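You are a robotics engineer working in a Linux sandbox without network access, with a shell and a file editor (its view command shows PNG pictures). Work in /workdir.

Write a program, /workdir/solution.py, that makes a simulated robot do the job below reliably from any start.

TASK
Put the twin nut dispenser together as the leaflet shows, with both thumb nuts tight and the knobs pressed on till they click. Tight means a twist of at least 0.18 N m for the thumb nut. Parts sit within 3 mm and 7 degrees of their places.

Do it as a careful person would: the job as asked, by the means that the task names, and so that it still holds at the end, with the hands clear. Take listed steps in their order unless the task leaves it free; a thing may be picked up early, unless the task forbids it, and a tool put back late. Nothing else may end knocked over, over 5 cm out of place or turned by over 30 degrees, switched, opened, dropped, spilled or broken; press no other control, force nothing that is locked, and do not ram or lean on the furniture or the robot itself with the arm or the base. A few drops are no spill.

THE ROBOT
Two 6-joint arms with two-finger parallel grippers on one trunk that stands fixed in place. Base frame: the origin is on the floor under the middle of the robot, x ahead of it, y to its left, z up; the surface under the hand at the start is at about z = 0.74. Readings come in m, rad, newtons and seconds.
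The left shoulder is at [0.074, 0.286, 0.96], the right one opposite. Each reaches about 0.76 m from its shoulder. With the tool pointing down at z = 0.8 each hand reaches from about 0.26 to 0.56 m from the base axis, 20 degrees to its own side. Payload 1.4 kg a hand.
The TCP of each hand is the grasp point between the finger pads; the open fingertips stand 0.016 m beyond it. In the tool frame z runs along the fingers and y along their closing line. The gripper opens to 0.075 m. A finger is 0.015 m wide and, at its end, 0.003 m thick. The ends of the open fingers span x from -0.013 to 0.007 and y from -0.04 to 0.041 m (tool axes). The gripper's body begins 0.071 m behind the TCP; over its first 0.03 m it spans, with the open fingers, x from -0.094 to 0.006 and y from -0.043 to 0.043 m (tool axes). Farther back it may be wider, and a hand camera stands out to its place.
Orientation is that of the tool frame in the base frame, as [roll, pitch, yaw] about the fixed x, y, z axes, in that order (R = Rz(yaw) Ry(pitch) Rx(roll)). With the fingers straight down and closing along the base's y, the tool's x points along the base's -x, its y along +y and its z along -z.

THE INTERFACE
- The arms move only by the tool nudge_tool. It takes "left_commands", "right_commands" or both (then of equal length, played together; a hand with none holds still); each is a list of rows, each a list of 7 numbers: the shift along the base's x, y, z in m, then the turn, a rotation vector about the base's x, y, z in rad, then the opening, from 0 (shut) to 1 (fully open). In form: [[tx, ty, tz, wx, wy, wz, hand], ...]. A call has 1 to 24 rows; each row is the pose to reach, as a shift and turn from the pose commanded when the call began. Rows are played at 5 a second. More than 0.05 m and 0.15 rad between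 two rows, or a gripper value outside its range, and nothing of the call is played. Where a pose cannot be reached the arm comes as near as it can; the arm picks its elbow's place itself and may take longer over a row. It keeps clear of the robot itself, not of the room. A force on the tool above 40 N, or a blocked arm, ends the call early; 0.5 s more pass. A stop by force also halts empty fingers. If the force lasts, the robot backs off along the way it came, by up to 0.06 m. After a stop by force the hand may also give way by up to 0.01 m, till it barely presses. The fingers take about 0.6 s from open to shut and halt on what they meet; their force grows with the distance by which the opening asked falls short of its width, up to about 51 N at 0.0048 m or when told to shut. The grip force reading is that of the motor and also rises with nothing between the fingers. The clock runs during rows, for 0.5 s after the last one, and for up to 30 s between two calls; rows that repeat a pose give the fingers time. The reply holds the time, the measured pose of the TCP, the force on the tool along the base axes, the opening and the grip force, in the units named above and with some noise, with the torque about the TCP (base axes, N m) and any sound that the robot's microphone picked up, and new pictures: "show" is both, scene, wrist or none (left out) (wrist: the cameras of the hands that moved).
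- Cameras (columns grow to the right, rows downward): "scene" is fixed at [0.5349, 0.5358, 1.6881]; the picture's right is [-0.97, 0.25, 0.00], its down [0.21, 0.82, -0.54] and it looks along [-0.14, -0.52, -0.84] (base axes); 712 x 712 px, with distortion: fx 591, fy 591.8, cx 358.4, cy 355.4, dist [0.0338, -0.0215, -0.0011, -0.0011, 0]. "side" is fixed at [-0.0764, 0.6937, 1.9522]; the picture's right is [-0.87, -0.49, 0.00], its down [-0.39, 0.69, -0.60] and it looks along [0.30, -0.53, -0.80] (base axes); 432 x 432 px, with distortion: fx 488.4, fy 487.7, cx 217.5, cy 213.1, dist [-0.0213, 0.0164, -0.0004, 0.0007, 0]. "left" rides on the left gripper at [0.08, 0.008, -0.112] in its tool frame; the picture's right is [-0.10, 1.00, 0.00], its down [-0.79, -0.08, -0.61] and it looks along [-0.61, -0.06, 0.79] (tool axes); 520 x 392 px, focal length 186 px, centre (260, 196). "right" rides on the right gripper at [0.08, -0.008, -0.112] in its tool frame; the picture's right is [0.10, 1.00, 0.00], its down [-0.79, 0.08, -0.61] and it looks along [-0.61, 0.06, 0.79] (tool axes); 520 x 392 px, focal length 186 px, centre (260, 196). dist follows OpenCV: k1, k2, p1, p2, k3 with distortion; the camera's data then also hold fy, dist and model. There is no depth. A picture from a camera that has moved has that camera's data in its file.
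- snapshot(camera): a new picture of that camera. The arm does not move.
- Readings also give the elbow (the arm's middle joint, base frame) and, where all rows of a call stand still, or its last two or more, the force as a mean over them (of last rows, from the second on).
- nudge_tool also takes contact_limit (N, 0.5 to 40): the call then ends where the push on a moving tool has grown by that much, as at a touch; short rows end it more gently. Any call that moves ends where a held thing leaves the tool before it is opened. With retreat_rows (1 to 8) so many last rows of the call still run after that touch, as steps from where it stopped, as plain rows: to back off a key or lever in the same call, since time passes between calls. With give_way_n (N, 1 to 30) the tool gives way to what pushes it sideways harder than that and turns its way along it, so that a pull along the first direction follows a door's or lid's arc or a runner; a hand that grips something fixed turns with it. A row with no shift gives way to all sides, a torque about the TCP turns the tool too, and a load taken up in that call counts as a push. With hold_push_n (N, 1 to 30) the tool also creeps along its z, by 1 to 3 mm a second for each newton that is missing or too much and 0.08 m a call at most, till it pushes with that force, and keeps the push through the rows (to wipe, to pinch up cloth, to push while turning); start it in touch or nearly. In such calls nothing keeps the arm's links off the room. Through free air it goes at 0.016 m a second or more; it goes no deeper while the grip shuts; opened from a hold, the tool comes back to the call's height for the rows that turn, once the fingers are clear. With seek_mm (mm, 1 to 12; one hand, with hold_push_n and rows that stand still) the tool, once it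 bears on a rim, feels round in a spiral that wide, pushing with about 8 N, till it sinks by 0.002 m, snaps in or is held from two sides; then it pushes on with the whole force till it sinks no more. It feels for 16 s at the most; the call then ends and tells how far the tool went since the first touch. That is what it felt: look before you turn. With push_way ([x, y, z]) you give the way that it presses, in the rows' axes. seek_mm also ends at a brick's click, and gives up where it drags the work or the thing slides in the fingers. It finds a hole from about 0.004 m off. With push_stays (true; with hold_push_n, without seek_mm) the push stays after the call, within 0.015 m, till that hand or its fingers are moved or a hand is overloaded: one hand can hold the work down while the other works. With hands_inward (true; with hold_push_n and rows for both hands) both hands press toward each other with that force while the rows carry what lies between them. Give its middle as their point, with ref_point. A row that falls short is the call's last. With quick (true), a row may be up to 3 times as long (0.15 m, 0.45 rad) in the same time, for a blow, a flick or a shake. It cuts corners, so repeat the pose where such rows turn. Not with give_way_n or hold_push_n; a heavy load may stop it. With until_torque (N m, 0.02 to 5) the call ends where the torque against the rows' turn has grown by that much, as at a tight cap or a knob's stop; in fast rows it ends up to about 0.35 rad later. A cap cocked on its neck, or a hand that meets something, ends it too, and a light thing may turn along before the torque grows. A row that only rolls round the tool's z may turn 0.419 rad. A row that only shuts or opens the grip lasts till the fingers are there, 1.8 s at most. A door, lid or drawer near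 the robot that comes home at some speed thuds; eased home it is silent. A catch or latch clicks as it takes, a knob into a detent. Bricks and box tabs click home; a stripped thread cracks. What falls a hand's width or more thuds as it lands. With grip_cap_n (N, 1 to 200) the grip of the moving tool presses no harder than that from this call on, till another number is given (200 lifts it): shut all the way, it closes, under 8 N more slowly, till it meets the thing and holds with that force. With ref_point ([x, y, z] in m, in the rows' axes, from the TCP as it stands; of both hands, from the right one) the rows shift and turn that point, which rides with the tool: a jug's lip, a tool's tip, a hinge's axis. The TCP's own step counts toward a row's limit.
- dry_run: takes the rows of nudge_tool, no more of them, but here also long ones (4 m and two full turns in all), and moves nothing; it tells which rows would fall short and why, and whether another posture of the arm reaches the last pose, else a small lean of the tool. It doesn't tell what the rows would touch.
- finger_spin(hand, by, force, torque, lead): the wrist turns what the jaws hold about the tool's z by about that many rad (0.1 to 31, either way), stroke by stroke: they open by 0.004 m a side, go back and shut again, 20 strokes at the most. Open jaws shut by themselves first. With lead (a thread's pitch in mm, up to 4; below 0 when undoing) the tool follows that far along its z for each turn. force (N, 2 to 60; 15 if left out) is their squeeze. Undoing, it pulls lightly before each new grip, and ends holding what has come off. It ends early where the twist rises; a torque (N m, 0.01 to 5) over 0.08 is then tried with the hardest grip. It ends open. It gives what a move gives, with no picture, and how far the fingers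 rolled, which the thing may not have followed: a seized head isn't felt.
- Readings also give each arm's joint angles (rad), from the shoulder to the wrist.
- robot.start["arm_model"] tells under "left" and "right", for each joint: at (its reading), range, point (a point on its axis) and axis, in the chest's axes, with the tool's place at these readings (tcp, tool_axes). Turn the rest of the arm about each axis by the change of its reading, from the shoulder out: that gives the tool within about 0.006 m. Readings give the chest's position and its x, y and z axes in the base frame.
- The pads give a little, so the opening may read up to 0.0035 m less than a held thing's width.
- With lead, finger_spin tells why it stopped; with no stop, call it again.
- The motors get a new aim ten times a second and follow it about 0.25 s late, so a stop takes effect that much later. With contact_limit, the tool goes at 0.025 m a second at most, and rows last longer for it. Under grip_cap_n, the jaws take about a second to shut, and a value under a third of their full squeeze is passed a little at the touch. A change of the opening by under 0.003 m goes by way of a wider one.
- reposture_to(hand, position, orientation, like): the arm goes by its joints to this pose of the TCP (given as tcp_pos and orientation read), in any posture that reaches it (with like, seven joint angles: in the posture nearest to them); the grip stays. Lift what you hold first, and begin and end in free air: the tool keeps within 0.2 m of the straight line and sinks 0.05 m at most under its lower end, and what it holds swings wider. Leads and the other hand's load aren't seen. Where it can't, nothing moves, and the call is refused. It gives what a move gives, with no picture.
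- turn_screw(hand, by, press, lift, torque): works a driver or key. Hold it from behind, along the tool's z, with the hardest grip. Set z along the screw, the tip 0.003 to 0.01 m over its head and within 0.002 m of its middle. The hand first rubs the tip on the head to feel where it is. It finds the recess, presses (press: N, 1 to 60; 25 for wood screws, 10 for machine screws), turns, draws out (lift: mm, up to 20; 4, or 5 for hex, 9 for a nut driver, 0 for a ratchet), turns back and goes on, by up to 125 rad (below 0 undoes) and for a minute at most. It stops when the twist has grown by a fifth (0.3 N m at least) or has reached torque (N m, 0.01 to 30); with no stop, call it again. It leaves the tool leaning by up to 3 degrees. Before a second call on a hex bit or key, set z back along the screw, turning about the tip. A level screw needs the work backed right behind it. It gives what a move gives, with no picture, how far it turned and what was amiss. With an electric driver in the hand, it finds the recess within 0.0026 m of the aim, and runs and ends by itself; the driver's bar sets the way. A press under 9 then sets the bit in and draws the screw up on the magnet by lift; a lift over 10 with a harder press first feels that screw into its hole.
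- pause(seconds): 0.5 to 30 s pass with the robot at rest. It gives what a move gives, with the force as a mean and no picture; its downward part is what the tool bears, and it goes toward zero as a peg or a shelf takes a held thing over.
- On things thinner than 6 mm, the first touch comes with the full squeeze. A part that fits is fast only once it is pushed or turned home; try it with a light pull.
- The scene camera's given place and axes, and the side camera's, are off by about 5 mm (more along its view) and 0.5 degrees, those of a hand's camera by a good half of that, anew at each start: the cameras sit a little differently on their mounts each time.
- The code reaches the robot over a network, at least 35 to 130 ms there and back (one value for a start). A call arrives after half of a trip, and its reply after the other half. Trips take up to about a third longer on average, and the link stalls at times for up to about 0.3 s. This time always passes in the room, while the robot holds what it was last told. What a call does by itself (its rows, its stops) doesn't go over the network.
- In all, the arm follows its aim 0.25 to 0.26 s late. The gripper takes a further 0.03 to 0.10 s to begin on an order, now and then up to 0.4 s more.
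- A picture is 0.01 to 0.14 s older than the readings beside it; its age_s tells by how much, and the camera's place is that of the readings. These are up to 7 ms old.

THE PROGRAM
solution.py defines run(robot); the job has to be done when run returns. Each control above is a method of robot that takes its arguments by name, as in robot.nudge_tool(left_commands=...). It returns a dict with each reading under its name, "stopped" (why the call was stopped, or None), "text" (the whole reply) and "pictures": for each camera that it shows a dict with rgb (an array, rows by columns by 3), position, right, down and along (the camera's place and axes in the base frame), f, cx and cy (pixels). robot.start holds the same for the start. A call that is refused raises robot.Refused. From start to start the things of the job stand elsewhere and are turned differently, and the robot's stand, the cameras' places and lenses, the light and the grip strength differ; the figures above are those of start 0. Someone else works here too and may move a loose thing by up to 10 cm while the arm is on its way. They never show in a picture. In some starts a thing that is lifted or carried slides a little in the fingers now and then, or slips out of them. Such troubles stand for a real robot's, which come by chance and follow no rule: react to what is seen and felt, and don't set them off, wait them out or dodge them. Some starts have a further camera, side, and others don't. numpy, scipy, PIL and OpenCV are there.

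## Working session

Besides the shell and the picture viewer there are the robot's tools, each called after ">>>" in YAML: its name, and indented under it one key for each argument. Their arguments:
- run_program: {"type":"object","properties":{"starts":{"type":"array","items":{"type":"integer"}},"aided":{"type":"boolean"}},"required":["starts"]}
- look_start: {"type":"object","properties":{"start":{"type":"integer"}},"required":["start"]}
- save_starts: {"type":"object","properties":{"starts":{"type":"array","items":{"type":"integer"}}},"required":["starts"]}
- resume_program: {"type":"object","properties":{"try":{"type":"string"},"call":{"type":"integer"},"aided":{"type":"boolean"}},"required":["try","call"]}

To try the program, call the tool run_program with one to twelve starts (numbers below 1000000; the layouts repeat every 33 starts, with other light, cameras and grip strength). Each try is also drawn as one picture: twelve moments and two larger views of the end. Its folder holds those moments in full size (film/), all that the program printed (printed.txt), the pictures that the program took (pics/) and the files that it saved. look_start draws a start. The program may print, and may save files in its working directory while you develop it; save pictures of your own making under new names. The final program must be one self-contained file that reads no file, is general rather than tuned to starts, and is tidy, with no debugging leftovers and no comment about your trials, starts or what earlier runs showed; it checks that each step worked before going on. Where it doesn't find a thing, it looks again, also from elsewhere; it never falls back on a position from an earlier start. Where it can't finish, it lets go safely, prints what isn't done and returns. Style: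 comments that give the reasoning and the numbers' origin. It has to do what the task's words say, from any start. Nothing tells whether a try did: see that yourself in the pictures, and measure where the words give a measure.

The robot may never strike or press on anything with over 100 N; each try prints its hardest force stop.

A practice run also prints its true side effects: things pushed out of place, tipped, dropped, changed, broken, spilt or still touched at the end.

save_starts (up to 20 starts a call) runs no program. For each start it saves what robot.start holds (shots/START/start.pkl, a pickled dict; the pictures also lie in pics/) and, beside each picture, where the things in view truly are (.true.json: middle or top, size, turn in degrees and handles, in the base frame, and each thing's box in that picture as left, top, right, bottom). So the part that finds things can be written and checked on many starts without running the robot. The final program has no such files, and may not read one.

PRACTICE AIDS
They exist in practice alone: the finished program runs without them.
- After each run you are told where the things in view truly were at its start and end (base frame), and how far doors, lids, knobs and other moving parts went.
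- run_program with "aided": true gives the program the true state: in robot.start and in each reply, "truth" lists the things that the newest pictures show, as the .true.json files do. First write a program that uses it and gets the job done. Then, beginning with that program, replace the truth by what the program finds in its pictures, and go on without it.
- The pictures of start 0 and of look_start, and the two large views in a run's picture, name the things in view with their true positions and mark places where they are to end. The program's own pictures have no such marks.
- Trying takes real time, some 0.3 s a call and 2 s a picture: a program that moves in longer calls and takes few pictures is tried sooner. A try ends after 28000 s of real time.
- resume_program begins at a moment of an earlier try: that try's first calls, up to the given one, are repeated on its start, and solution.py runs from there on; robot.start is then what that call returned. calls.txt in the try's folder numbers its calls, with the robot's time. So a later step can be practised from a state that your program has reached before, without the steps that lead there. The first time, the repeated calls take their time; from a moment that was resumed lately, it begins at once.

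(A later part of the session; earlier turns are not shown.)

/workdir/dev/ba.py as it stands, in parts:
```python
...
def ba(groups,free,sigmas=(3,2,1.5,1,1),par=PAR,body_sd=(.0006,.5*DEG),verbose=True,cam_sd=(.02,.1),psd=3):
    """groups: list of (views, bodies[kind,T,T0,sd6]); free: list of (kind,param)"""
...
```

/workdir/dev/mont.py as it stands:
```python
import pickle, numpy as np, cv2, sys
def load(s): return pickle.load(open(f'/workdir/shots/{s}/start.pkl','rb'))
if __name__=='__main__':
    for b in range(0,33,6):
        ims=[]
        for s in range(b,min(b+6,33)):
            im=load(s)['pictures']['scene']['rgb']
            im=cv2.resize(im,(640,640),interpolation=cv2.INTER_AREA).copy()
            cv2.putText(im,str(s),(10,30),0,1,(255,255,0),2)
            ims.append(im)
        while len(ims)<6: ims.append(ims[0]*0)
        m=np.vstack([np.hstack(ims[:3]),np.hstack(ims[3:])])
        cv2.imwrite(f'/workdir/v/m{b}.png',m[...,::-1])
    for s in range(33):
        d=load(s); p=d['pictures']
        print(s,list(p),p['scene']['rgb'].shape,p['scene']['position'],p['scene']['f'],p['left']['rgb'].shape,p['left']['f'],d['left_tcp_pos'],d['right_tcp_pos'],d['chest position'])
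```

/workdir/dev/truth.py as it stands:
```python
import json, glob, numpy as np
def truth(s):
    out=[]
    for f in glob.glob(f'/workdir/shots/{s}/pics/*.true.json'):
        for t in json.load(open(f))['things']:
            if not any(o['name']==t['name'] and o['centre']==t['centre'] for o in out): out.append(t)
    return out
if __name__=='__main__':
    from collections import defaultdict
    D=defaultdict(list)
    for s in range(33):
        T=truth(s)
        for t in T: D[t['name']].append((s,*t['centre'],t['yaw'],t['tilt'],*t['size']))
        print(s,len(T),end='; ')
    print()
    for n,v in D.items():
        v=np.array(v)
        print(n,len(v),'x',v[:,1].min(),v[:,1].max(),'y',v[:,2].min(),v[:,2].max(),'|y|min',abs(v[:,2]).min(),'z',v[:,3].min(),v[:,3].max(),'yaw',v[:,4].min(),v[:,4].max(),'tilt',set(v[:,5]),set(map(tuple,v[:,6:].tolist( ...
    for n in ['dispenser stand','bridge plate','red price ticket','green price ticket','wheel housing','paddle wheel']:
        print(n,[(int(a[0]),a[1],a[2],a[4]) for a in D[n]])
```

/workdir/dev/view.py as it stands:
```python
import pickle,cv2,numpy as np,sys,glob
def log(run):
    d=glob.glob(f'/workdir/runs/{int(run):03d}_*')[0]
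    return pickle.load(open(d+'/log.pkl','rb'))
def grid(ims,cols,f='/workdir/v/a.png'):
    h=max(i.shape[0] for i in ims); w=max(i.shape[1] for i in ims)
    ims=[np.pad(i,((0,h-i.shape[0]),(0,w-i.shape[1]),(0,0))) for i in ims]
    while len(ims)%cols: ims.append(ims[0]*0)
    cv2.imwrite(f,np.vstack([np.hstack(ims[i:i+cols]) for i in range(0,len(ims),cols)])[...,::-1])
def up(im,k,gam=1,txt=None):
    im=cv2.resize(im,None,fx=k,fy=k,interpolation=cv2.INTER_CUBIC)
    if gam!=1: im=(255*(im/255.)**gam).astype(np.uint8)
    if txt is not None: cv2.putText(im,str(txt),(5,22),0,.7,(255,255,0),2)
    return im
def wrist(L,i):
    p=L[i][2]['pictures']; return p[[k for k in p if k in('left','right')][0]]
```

>>> run_program:
  starts: [26]

```text
start 26: the program ran to its end; ended at 45 s after 22 calls; force stops 0; side effects: none; picture: runs/009_start26/film.png
truly, at the start (base frame, m): dispenser stand middle [0.491, -0.085, 0.795], turned -91.0 degrees; bridge plate middle [0.384, -0.156, 0.745], turned -88.0 degrees; catch cup middle [0.547, 0.198, 0.761], turned -177.0 degrees; wheel housing middle [0.662, 0.315, 0.771], turned -59.0 degrees; paddle wheel middle [0.417, 0.126, 0.758], turned -113.0 degrees; hopper middle [0.465, 0.277, 0.794], turned -95.0 degrees; red hopper lid middle [0.382, 0.403, 0.754], turned 146.0 degrees; red price ticket middle [0.587, -0.368, 0.769], turned -90.0 degrees; catch cup middle [0.354, -0.355, 0.761], turned -136.0 degrees; wheel housing middle [0.359, -0.491, 0.771], turned 172.0 degrees; paddle wheel middle [0.477, -0.373, 0.758], turned -121.0 degrees; hopper middle [0.65, -0.594, 0.794], turned 126.0 degrees; green hopper lid middle [0.46, -0.646, 0.754], turned 13.0 degrees; green price ticket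 middle [0.587, -0.282, 0.769], turned -90.0 degrees; thumb nut middle [0.332, 0.128, 0.748], turned -19.0 degrees; wheel knob middle [0.583, 0.135, 0.749], turned -14.0 degrees
truly, at the end (base frame, m): dispenser stand middle [0.491, -0.085, 0.795], turned -91.0 degrees; bridge plate middle [0.384, -0.156, 0.745], turned -88.0 degrees; catch cup middle [0.547, 0.198, 0.761], turned -177.0 degrees; wheel housing middle [0.662, 0.315, 0.771], turned -59.0 degrees; paddle wheel middle [0.417, 0.126, 0.758], turned -113.0 degrees; hopper middle [0.465, 0.277, 0.794], turned -95.0 degrees; red hopper lid middle [0.382, 0.403, 0.754], turned 146.0 degrees; red price ticket middle [0.587, -0.368, 0.769], turned -90.0 degrees; catch cup middle [0.354, -0.355, 0.761], turned -136.0 degrees; wheel housing middle [0.359, -0.491, 0.771], turned 172.0 degrees; paddle wheel middle [0.477, -0.373, 0.758], turned -121.0 degrees; hopper middle [0.65, -0.594, 0.794], turned 126.0 degrees; green hopper lid middle [0.46, -0.646, 0.754], turned 13.0 degrees; green price ticket middle [0.587, -0.282, 0.769], turned -90.0 degrees; thumb nut middle [0.332, 0.128, 0.748], turned -19.0 degrees; wheel knob middle [0.583, 0.135, 0.749], turned -14.0 degrees
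```

```bash
cd /workdir; python3 - <<'E'
import sys; sys.path.insert(0,'/workdir/dev')
from view import *
L=log(9)
grid([up(L[i][2]['pictures']['left']['rgb'][:300,90:430][::-1,::-1],1.4,.6,i) for i in (14,15,16,17,18,19,20,22)],4)
E
```

```text
(no output)
```

View /workdir/v/a.png

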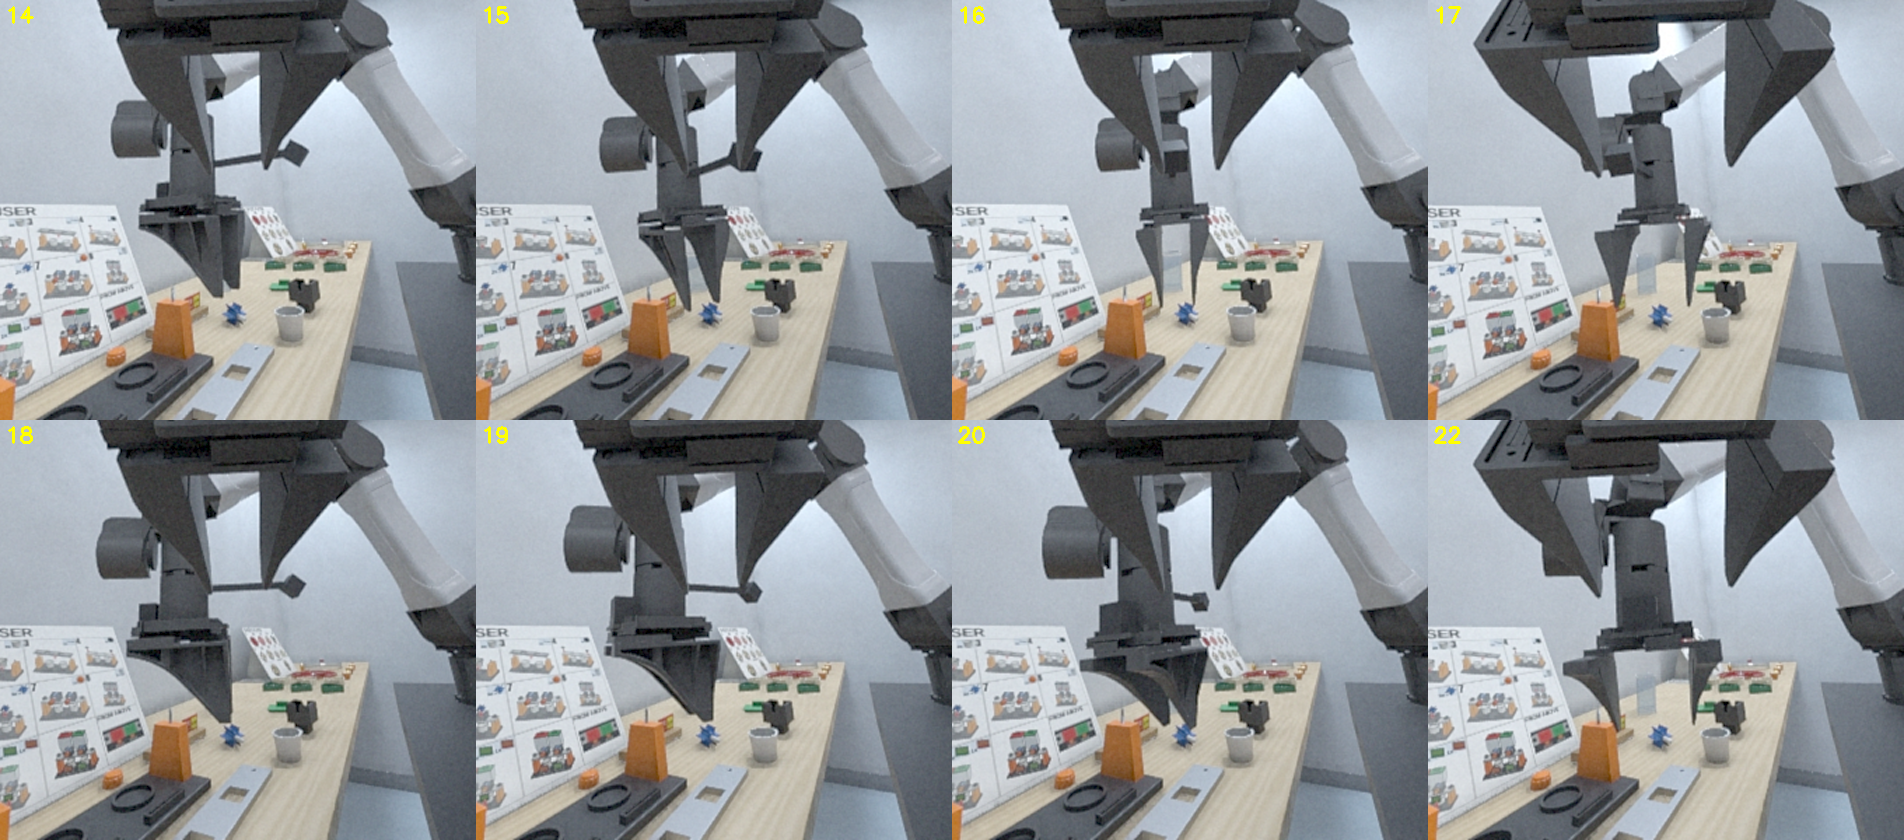

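```bash
cd /workdir
python3 - <<'E'
import sys; sys.path.insert(0,'/workdir/dev')
from view import *
L=log(9)
ims=[]
for i in (7,10):
    im=L[i][2]['pictures']['right']['rgb']; print(L[i][2]['right_width'])
    ims.append(up(im[150:392,90:420][::-1,::-1],2.6,.45,i))
grid(ims,2)
print([L[i][2]['right_width'] for i in range(7,13)],[L[i][2]['right_grasp_force'] for i in range(7,13)])
E
```

```text
0.0749
0.019
[0.0749, 0.0559, 0.0379, 0.019, 0.0079, 0.0] [0.1, 0.1, 0.2, 0.1, 0.2, 43.5]
```

View /workdir/v/a.png

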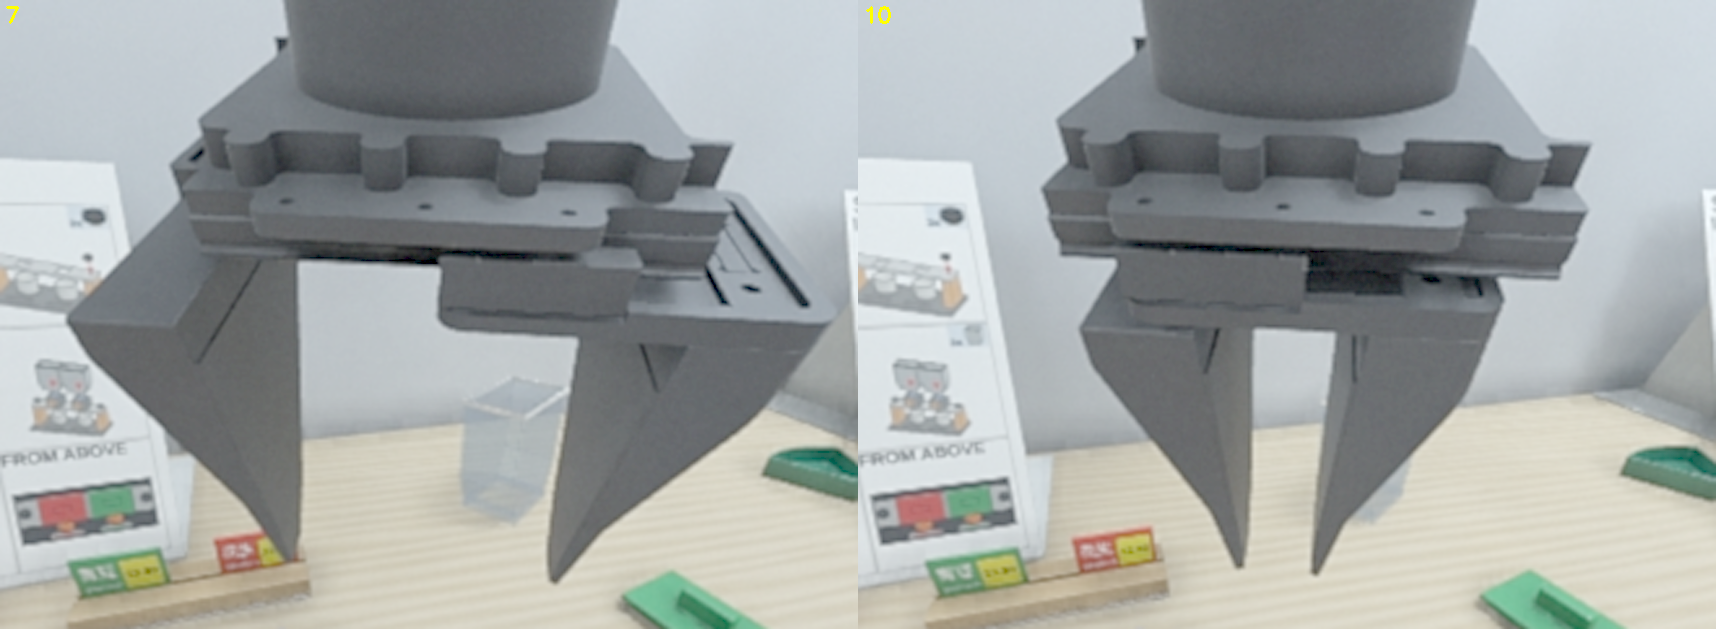

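```bash
cd /workdir; ls; ls dev src runs; wc -l dev/*.py src/*.py; cat src/10_geom.py
```

```text
dev
pics
runs
shots
solution.py
src
start0
v
dev:
__pycache__
armerr.py
armfit.py
ba.py
base.py
c5.pkl
eng.py
fit1.py
kin.py
models0.py
mont.py
par1.json
truth.py
view.py

runs:
003_start19
004_start7
005_start7
006_start7
007_start6
008_start11
008_start6
009_start26

src:
10_geom.py
30_vision.py
   18 dev/armerr.py
   29 dev/armfit.py
   72 dev/ba.py
   88 dev/base.py
   29 dev/eng.py
   23 dev/fit1.py
   34 dev/kin.py
   61 dev/models0.py
   16 dev/mont.py
   20 dev/truth.py
   16 dev/view.py
  119 src/10_geom.py
  212 src/30_vision.py
  737 total
import cv2
import numpy as np
from scipy.spatial.transform import Rotation

MM = 0.001
DEG = np.pi / 180
EX, EY, EZ = np.eye(3)


# ------------------------------------------------------------------ rigid motions

def rot(vector):
    return cv2.Rodrigues(np.asarray(vector, float).reshape(3, 1))[0]


def rotvec(matrix):
    return Rotation.from_matrix(matrix).as_rotvec()


def frame(p=(0, 0, 0), R=None):
    T = np.eye(4)
    T[:3, 3] = p
    if R is not None:
        T[:3, :3] = R
    return T


def turned(vector):
    return frame(R=rot(vector))


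def planar(x, y, z, yaw):
    return frame((x, y, z), rot(yaw * EZ))


def inverse(T):
    return frame(-T[:3, :3].T @ T[:3, 3], T[:3, :3].T)


def apply(T, points):
    return np.asarray(points, float) @ T[:3, :3].T + T[:3, 3]


def nudged(T, step):
    """T shifted by step[:3] and turned about its own origin by step[3:], both in the outer axes."""
    return frame(T[:3, 3] + step[:3], rot(step[3:]) @ T[:3, :3])


def difference(A, B):
    """The step that nudges B onto A."""
    return np.r_[A[:3, 3] - B[:3, 3], rotvec(A[:3, :3] @ B[:3, :3].T)]


def yaw_of(T):
    return np.arctan2(T[1, 0], T[0, 0])


def wrap(angle, period=2 * np.pi):
    return (angle + period / 2) % period - period / 2


def norm(v):
    return float(np.linalg.norm(v))


# ------------------------------------------------------------------ meshes (given in mm)

def circle(r, z, x=0, y=0, n=24):
    a = (np.arange(n) / n - 1 / 8) * 2 * np.pi
    return np.c_[x + r * np.cos(a), y + r * np.sin(a), np.full(n, z)]


def rectangle(w, d, z, x=0, y=0, n=4):
    corners = np.array([[1, -1], [1, 1], [-1, 1], [-1, -1], [1, -1]]) * [w / 2, d / 2] + [x, y]
    t = np.arange(n) * 4 / n
    return np.c_[np.interp(t, range(5), corners[:, 0]), np.interp(t, range(5), corners[:, 1]), np.full(n, z)]


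def loft(stuff, *rings, tube=False):
    """A solid skinned over rings that run up its outside (and, for a tube, down its inside)."""
    n, m = len(rings[0]), len(rings)
    faces = []
    for k in range(m if tube else m - 1):
        a, b = k * n, (k + 1) % m * n
        for i in range(n):
            j = (i + 1) % n
            faces += [(a + i, a + j, b + j), (a + i, b + j, b + i)]
    if not tube:
        top = (m - 1) * n
        for i in range(1, n - 1):
            faces += [(0, i + 1, i), (top, top + i, top + i + 1)]
    return np.vstack(rings), np.array(faces), stuff


def placed(solid, T):
    return apply(T, solid[0]), solid[1], solid[2]


class Mesh:
    """A union of solids, with the edges that can show in a picture."""

    def __init__(self, *solids):
        starts = np.cumsum([0] + [len(s[0]) for s in solids])
        self.points = np.vstack([s[0] for s in solids]) * MM
        self.faces = np.vstack([s[1] + k for s, k in zip(solids, starts)])
        self.stuff = np.concatenate([np.full(len(s[1]), s[2]) for s in solids])
        a, b, c = self.points[self.faces].transpose(1, 0, 2)
        self.normals = np.cross(b - a, c - a)
        self.normals /= np.linalg.norm(self.normals, axis=1, keepdims=True) + 1e-18
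        sides = {}
        for f, (i, j, k) in enumerate(self.faces.tolist()):
            for pair in (i, j), (j, k), (k, i):
                sides.setdefault((min(pair), max(pair)), []).append(f)
        edges = np.array([(*pair, *fs) for pair, fs in sides.items() if len(fs) == 2])
        bend = np.einsum("ij,ij->i", self.normals[edges[:, 2]], self.normals[edges[:, 3]])
        self.edges = edges[bend < 0.9995]
        # Gentler bends are facets of a round surface: they show only as its outline.
        self.sharp = bend[bend < 0.9995] < np.cos(24 * DEG)
        self.low, self.high = self.points.min(0), self.points.max(0)
```

```bash
cd /workdir; cat src/30_vision.py; cat dev/base.py
```

```text
# ------------------------------------------------------------------ pictures and model fitting

class View:
    """One picture, freed of lens distortion, with the camera's pose (x right, y down, z along)."""

    def __init__(self, picture):
        rgb = np.ascontiguousarray(picture["rgb"])
        self.f, self.c = float(picture["f"]), np.array([picture["cx"], picture["cy"]], float) - 0.5
        if "dist" in picture:
            K = np.array([[self.f, 0, self.c[0]], [0, self.f, self.c[1]], [0, 0, 1]])
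            given = K.copy()
            given[1, 1] = picture["fy"]
            maps = cv2.initUndistortRectifyMap(given, np.array(picture["dist"], float), None, K,
                                               rgb.shape[1::-1], cv2.CV_32FC1)
            rgb = cv2.remap(rgb, *maps, cv2.INTER_CUBIC, borderMode=cv2.BORDER_REPLICATE)
        self.rgb = rgb
        self.size = np.array(rgb.shape[1::-1])
        u, _, vt = np.linalg.svd(np.array([picture["right"], picture["down"], picture["along"]]).T)
        self.told = frame(picture["position"], u @ vt)
        self.T = self.told.copy()
        # The power lifts the weak edges of the black parts.
        self.tone = cv2.GaussianBlur(255 * (rgb.astype(np.float32) / 255) ** 0.8, (0, 0), 0.6)
        self.blockers = []

    def pixels(self, local):
        return local[:, :2] / np.maximum(local[:, 2:], 1e-4) * self.f + self.c

    def project(self, points):
        return self.pixels(apply(inverse(self.T), points))

    def rays(self, pixels):
        return np.c_[(pixels - self.c) / self.f, np.ones(len(pixels))]

    def at_height(self, pixels, z):
        way = self.rays(np.atleast_2d(pixels)) @ self.T[:3, :3].T
        return self.T[:3, 3] + way * ((z - self.T[2, 3]) / np.minimum(way[:, 2], -1e-3))[:, None]

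    def inside(self, pixels, margin=2):
        return np.all((pixels > margin) & (pixels < self.size - 1 - margin), axis=-1)


def read(image, pixels):
    """Bilinear lookup at pixels of shape (rows, columns, 2)."""
    return cv2.remap(image, pixels.astype(np.float32), None, cv2.INTER_LINEAR, borderMode=cv2.BORDER_REPLICATE)


def cast(view, bodies, pixels):
    """Depth, normal and material of the nearest opaque surface behind each pixel."""
    rays = view.rays(pixels).astype(np.float32)
    near = np.zeros(len(rays), np.float32)
    normals, stuff = np.zeros((len(rays), 3)), np.full(len(rays), NOTHING)
    for mesh, T in bodies:
        T = inverse(view.T) @ T
        points = apply(T, mesh.points)
        chosen = np.arange(len(rays))
        if points[:, 2].min() > 0.005:
            spots = view.pixels(points)
            chosen = np.flatnonzero(np.all((pixels >= spots.min(0)) & (pixels <= spots.max(0)), axis=1))
        a, b, c = points[mesh.faces].transpose(1, 0, 2)
        volume = np.einsum("ij,ij->i", a, np.cross(b, c))
        front = np.flatnonzero((volume < -1e-15) & (mesh.stuff != CLEAR))
        if not len(chosen) or not len(front):
            continue
        # A ray's weights on a triangle's corners are all positive where it hits; they sum to 1 / depth.
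        a, b, c = a[front], b[front], c[front]
        w = [rays[chosen] @ (np.cross(p, q) / volume[front, None]).T.astype(np.float32)
             for p, q in ((b, c), (c, a), (a, b))]
        nearness = (w[0] + w[1] + w[2]) * (np.minimum(np.minimum(w[0], w[1]), w[2]) > -1e-4)
        face = nearness.argmax(1)
        nearness = nearness[np.arange(len(face)), face]
        nearer = nearness > near[chosen]
        chosen, face = chosen[nearer], front[face[nearer]]
        near[chosen] = nearness[nearer]
        normals[chosen], stuff[chosen] = mesh.normals[face] @ T[:3, :3].T, mesh.stuff[face]
    return 1 / np.maximum(near, 0.01), normals, stuff


class Outline:
    """Points along the edges of some bodies that a view should show."""

    def __init__(self, view, bodies, others=(), spacing=3.0):
        parts = []
        for index, (mesh, T) in enumerate(bodies):
            T = inverse(view.T) @ T
            points = apply(T, mesh.points)
            a, b = points[mesh.edges[:, 0]], points[mesh.edges[:, 1]]
            facing = np.einsum("ikj,ij->ik", mesh.normals[mesh.edges[:, 2:]] @ T[:3, :3].T, a) < 0
            clear = mesh.stuff[mesh.edges[:, 2]] == CLEAR
            shown = (facing[:, 0] != facing[:, 1]) | (mesh.sharp & (facing[:, 0] | clear))
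            shown = np.flatnonzero(shown & (np.minimum(a[:, 2], b[:, 2]) > 0.004))
            length = np.minimum(np.linalg.norm(view.pixels(a[shown]) - view.pixels(b[shown]), axis=1), 600)
            count = np.maximum(np.round(length / spacing), length > 0.8).astype(int)
            edge = np.repeat(shown, count)
            t = (np.arange(len(edge)) - np.repeat(np.cumsum(count) - count, count) + 0.5) / np.repeat(count, count)
            t = t * a[edge, 2] / (t * a[edge, 2] + (1 - t) * b[edge, 2])
            start, end = mesh.points[mesh.edges[edge, 0]], mesh.points[mesh.edges[edge, 1]]
            own = start + t[:, None] * (end - start)
            way = (end - start) / np.linalg.norm(end - start, axis=1, keepdims=True)
            parts.append((np.full(len(edge), index), own, way, np.repeat(length / np.maximum(count, 1), count),
                          clear[edge], edge, t))
        self.body, self.own, self.way, self.weight, self.clear, self.edge, self.t = map(np.concatenate, zip(*parts))
        self.update(view, bodies)
        self.keep(view.inside(self.pixel))
        # Look just beside each point: the edge shows if nothing is in front and its two sides differ.
        beside = np.vstack([self.pixel - 0.4 * self.normal, self.pixel + 0.4 * self.normal])
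        depth, normal, stuff = cast(view, [*bodies, *others, *view.blockers], beside)
        depth, normal, self.sides = depth.reshape(2, -1), normal.reshape(2, -1, 3), stuff.reshape(2, -1).T
        z = self.local[:, 2]
        slack = 0.3 * MM + 2.0 * z / view.f
        free = (depth.min(0) > z - 2.5 * slack) & (depth.max(0) > z - slack) & np.all(self.sides != ROBOT, axis=1)
        hit = view.rays(beside).reshape(2, -1, 3) * depth[..., None]
        differ = (((normal[0] * normal[1]).sum(1) < 0.93) | (abs(((hit[0] - hit[1]) * normal[0]).sum(1)) > MM)
                  | (self.sides[:, 0] != self.sides[:, 1]) | self.clear)
        self.keep(free & differ)

    def keep(self, chosen):
        for name, value in vars(self).items():
            setattr(self, name, value[chosen])

    def update(self, view, bodies):
        poses = np.array([T for _, T in bodies])[self.body]
        self.world = np.einsum("nij,nj->ni", poses[:, :3, :3], self.own) + poses[:, :3, 3]
        self.local = apply(inverse(view.T), self.world)
        self.pixel = view.pixels(self.local)
        way = np.einsum("nij,nj->ni", poses[:, :3, :3], self.way) @ view.T[:3, :3]
        tangent = way[:, :2] * self.local[:, 2:] - self.local[:, :2] * way[:, 2:]
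        self.normal = tangent[:, ::-1] * [-1, 1] / (np.linalg.norm(tangent, axis=1, keepdims=True) + 1e-12)

    def gradient(self, view):
        """How far each point moves along its normal, in pixels, for a metre along the base axes."""
        x, z = self.local[:, :2], self.local[:, 2:]
        return np.c_[self.normal, -(self.normal * x).sum(1, keepdims=True) / z] * view.f / z @ view.T[:3, :3].T

    def search(self, view, reach):
        """Places of the colour steps along each normal, and how much each looks like the model's edge."""
        s = np.arange(-reach - 1, reach + 1.01, 0.5)
        line = self.pixel[:, None] + s[:, None] * self.normal[:, None]
        along = (self.normal[:, ::-1] * [-1, 1])[:, None]
        colour = sum(read(view.tone, line + k * along) for k in (-1, 0, 1)) / 3
        step = colour[:, 2:] - colour[:, :-2]
        grey = step.mean(2, keepdims=True)
        strength = np.sqrt(grey[..., 0] ** 2 + 2 * ((step - grey) ** 2).sum(2))
        left, mid, right = strength[:, :-2], strength[:, 1:-1], strength[:, 2:]
        place = s[2:-2] + 0.25 * np.clip((right - left) / np.maximum(2 * mid - left - right, 1e-6), -1, 1)
        quality = (mid > left) * (mid >= right) * mid ** 2 / (mid ** 2 + 7.0 ** 2) * (1 + np.minimum(mid, 60) / 60) / 2
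        # Where the model knows which side is the darker, a step the other way round is another edge.
        expected = np.sign(SHADE[self.sides[:, 1]] - SHADE[self.sides[:, 0]])[:, None]
        quality *= np.where(expected * grey[:, 1:-1, 0] < -0.3 * mid, 0.1, 1)
        return place, quality


def match(place, quality, sigma):
    """Soft choice among the steps near each point: the mean offset and the belief in it."""
    weight = quality * np.exp(-0.5 * (place / sigma) ** 2)
    total = weight.sum(1)
    return (weight * place).sum(1) / (total + 1e-9), total / (total + 0.08)


def edge_maps(view):
    """For eight directions, the distance in pixels to the nearest edge that runs that way."""
    if not hasattr(view, "distances"):
        smooth = cv2.GaussianBlur(view.tone, (0, 0), 0.6)
        grey = smooth.mean(2, keepdims=True)
        channels = np.concatenate([grey, 1.4 * (smooth - grey)], axis=2)
        gx, gy = (cv2.Sobel(channels, cv2.CV_32F, *order) for order in ((1, 0), (0, 1)))
        xx, yy, xy = (gx * gx).sum(2), (gy * gy).sum(2), (gx * gy).sum(2)
        angle, size = 0.5 * np.arctan2(2 * xy, xx - yy), np.sqrt(xx + yy)
        edges = cv2.Canny((size * np.cos(angle)).astype(np.int16), (size * np.sin(angle)).astype(np.int16),
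                          30, 50, L2gradient=True) > 0
        view.distances = np.array([
            cv2.distanceTransform((~(edges & (abs(wrap(angle - k * np.pi / 8, np.pi)) < 0.3))).astype(np.uint8),
                                  cv2.DIST_L2, 3) for k in range(8)])
        view.closeness = {}
    return view.distances


def closeness(view, sigma):
    """Nearness to an edge, less what the clutter around would give by chance."""
    distances = edge_maps(view)
    if sigma not in view.closeness:
        near = np.exp(-0.5 * (distances / sigma) ** 2)
        view.closeness[sigma] = np.array([m - 0.7 * cv2.blur(m, (31, 31)) for m in near])
    return view.closeness[sigma]


def rate(view, outline, steps, pivot, sigma):
    """How well the outline sits on the picture's edges after each rigid step about the pivot."""
    turns = Rotation.from_rotvec(steps[:, 3:]).as_matrix()
    to_camera = view.T[:3, :3].T
    local = (outline.world - pivot) @ (to_camera @ turns).transpose(0, 2, 1)
    local += ((pivot + steps[:, :3] - view.T[:3, 3]) @ to_camera.T)[:, None]
    pixel = np.rint(local[..., :2] / np.maximum(local[..., 2:], 1e-3) * view.f + view.c).astype(int)
    pixel = np.clip(pixel, 0, view.size - 1)
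    direction = np.rint(np.arctan2(outline.normal[:, 1], outline.normal[:, 0]) / (np.pi / 8)).astype(int) % 8
    return closeness(view, sigma)[direction, pixel[..., 1], pixel[..., 0]] @ outline.weight


def anneal(score, root, sigmas=(6, 4, 2.5, 1.5), count=500):
    """Particle search for the step that scores best; steps are root @ (a standard normal vector)."""
    random = np.random.default_rng(0)
    z = random.standard_normal((2 * count, root.shape[1]))
    z[0] = 0
    spread = 0.5
    for sigma in np.repeat(sigmas, 2):
        value = score(z @ root.T, sigma) - 1.5 * (z ** 2).sum(1)
        best = z[np.argsort(-value)[:count // 12]]
        z = np.repeat(best, 12, axis=0)
        z = np.vstack([best, z + spread * random.standard_normal(z.shape) * random.random((len(z), 1))])
        spread *= 0.75
    return best[0] @ root.T
import numpy as np, pickle, os, time
from scipy.spatial.transform import Rotation as Rot
np.set_printoptions(precision=4,suppress=True,linewidth=170)
def rv(v): return Rot.from_rotvec(np.asarray(v,float)).as_matrix()
def lg(R): return Rot.from_matrix(R).as_rotvec()
def T_(R=np.eye(3),p=(0,0,0)):
    T=np.eye(4); T[:3,:3]=R; T[:3,3]=p; return T
def inv(T): return T_(T[:3,:3].T,-T[:3,:3].T@T[:3,3])
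def Rz(a): return rv([0,0,a])
def Ry(a): return rv([0,a,0])
def Rx(a): return rv([a,0,0])
DOWN=np.diag([-1.,1,-1])
D=np.pi/180
LIM=np.array([[-2.583,3.019],[-1.536,2.059],[0.035,3.054],[-1.536,1.536],[0.035,3.107],[-2.059,2.059]])
def ik(h,T):
    s=1 if h=='right' else -1
    x,z=T[:3,0],T[:3,2]
    W=T[:3,3]-0.1663*z-0.044*x-np.array([0.06,-0.3*s,0.96])
    az=np.arctan2(W[1],W[0]); r=np.array([np.cos(az),np.sin(az),0]); n=np.array([-r[1],r[0],0])
    a=np.arctan2(-z@r,-z[2]); th=np.arcsin(np.clip(z@n,-1,1))
    pr=W@r+0.074*np.sin(a)-0.02; pz=W[2]+0.074*np.cos(a)
    L1,L2=0.264,np.hypot(.245,.06); d=np.hypot(pr,pz)
    slack=L1+L2-d
    dd=min(d,L1+L2-1e-6)
    q1=np.arctan2(pr,pz)-np.arccos(np.clip((L1*L1+dd*dd-L2*L2)/(2*L1*dd),-1,1))
    el=np.pi-np.arccos(np.clip((L1*L1+L2*L2-dd*dd)/(2*L1*L2),-1,1))
    q3=el+np.arctan2(.06,.245)
    q4=a-q1-q3+np.pi
    M=(Rz(az)@Ry(a)@Rx(th)).T@T[:3,:3]@DOWN
    q6=-s*np.arctan2(M[1,0],M[0,0])
    return np.array([s*az,q1,q3,q4,np.pi/2-s*th,q6]),slack
def fk(h,q):
    s=1 if h=='right' else -1
    T=T_(Rz(s*q[0]),[0.06,-0.3*s,0.96])@T_(Ry(q[1]),[.02,0,0])@T_(Ry(q[2]-np.pi/2),[0,0,.264])@T_(Ry(q[3]-np.pi/2),[.245,0,.06])@T_(Rx(-s*(q[4]-np.pi/2)),[0,0,-.074])@T_(Rz(-s*q[5]))@T_(DOWN,[-.044,0,-.1663])
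    return T
def ok(h,T,m=0.03):
    q,sl=ik(h,T); return sl>0.003 and np.all(q>LIM[:,0]+m) and np.all(q<LIM[:,1]-m)
def pose(r,h): return T_(Rot.from_euler('xyz',r[h+'_orientation']).as_matrix(),r[h+'_tcp_pos'])
def qs(r,h): return np.array(r[h+'_joint angles'])[[0,1,3,4,5,6]]
class Bot:
    def __init__(s,robot):
        s.robot=robot; s.r=robot.start; s.log=[('start',{},robot.start)]
        s.open={h:min(1,s.r[h+'_width']/0.075) for h in('left','right')}
        s.cmd={h:pose(s.r,h) for h in('left','right')}
    def call(s,name,**k):
        r=getattr(s.robot,name)(**k); s.log.append((name,k,r))
        if 'left_tcp_pos' in r: s.r=r
        if r.get('stopped'): print('STOP',name,r['stopped'])
        return r
    def T(s,h): return pose(s.r,h)
    def shift(s,h,dp=(0,0,0),dw=(0,0,0),g=None,n=None,hold=0,step=0.04,**k):
        dp=np.array(dp,float); dw=np.array(dw,float)
        if g is not None: s.open[h]=g
        if n is None: n=int(max(1,np.ceil(np.linalg.norm(dp)/step),np.ceil(np.linalg.norm(dw)/0.14)))
        rows=[[*(dp*i/n),*(dw*i/n),s.open[h]] for i in range(1,n+1)]
        rows+=[rows[-1]]*hold
        r=s.call('nudge_tool',**{h+'_commands':[list(map(float,x)) for x in rows]},**k)
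        s.cmd[h]=T_(rv(dw)@s.cmd[h][:3,:3],s.cmd[h][:3,3]+dp)
        return r
    def go(s,h,T,**k):
        C=s.cmd[h]
        return s.shift(h,T[:3,3]-C[:3,3],lg(T[:3,:3]@C[:3,:3].T),**k)
    def snap(s,c): return s.call('snapshot',camera=c)['pictures'][c]
    def save(s,f='log.pkl'): pickle.dump(s.log,open(f,'wb'))
def Rt(yaw=0,tilt=0,roll=0): return Rz(yaw*D)@Ry(-tilt*D)@Rz(roll*D)@DOWN
if __name__=='__main__':
    for st in (0,7,19):
        d=pickle.load(open(f'/workdir/shots/{st}/start.pkl','rb'))
        for h in('left','right'):
            print(ik(h,pose(d,h)),qs(d,h),(inv(fk(h,qs(d,h)))@pose(d,h))[:3,3])
def polar(h,az,r,z,tilt):
    s=1 if h=='left' else -1; a=az*s*D
    return T_(Rt(az*s,tilt),(.06+r*np.cos(a),.3*s+r*np.sin(a),z))
SURVEY=[(-45,.30,1.0,20),(-20,.42,1.0,35),(0,.24,.98,5),(25,.42,1.0,35),(60,.30,1.0,20)]
def both(b,TL,TR,hold=1,g=None,**k):
    G={'left':TL,'right':TR}; Q={h:(ik(h,b.cmd[h])[0],ik(h,G[h])[0]) for h in G}
    for n in range(2,23):
        P={h:[fk(h,a+(c-a)*t) for t in np.linspace(0,1,n+1)] for h,(a,c) in Q.items()}
        if all(np.linalg.norm(p[i+1][:3,3]-p[i][:3,3])<.048 and np.linalg.norm(lg(p[i+1][:3,:3]@p[i][:3,:3].T))<.145 for p in P.values() for i in range(n)): break
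    kw={}
    if g is not None: b.open={h:g for h in G}
    for h in G:
        C=b.cmd[h]; rows=[[*map(float,T[:3,3]-C[:3,3]),*map(float,lg(T[:3,:3]@C[:3,:3].T)),b.open[h]] for T in P[h][1:]]
        kw[h+'_commands']=rows+[rows[-1]]*hold; b.cmd[h]=P[h][-1]
    return b.call('nudge_tool',**kw,**k)
def survey(b):
    for i in range(5):
        both(b,polar('left',*SURVEY[i]),polar('right',*SURVEY[4-i]),show='both' if i in(0,4) else 'wrist')
```

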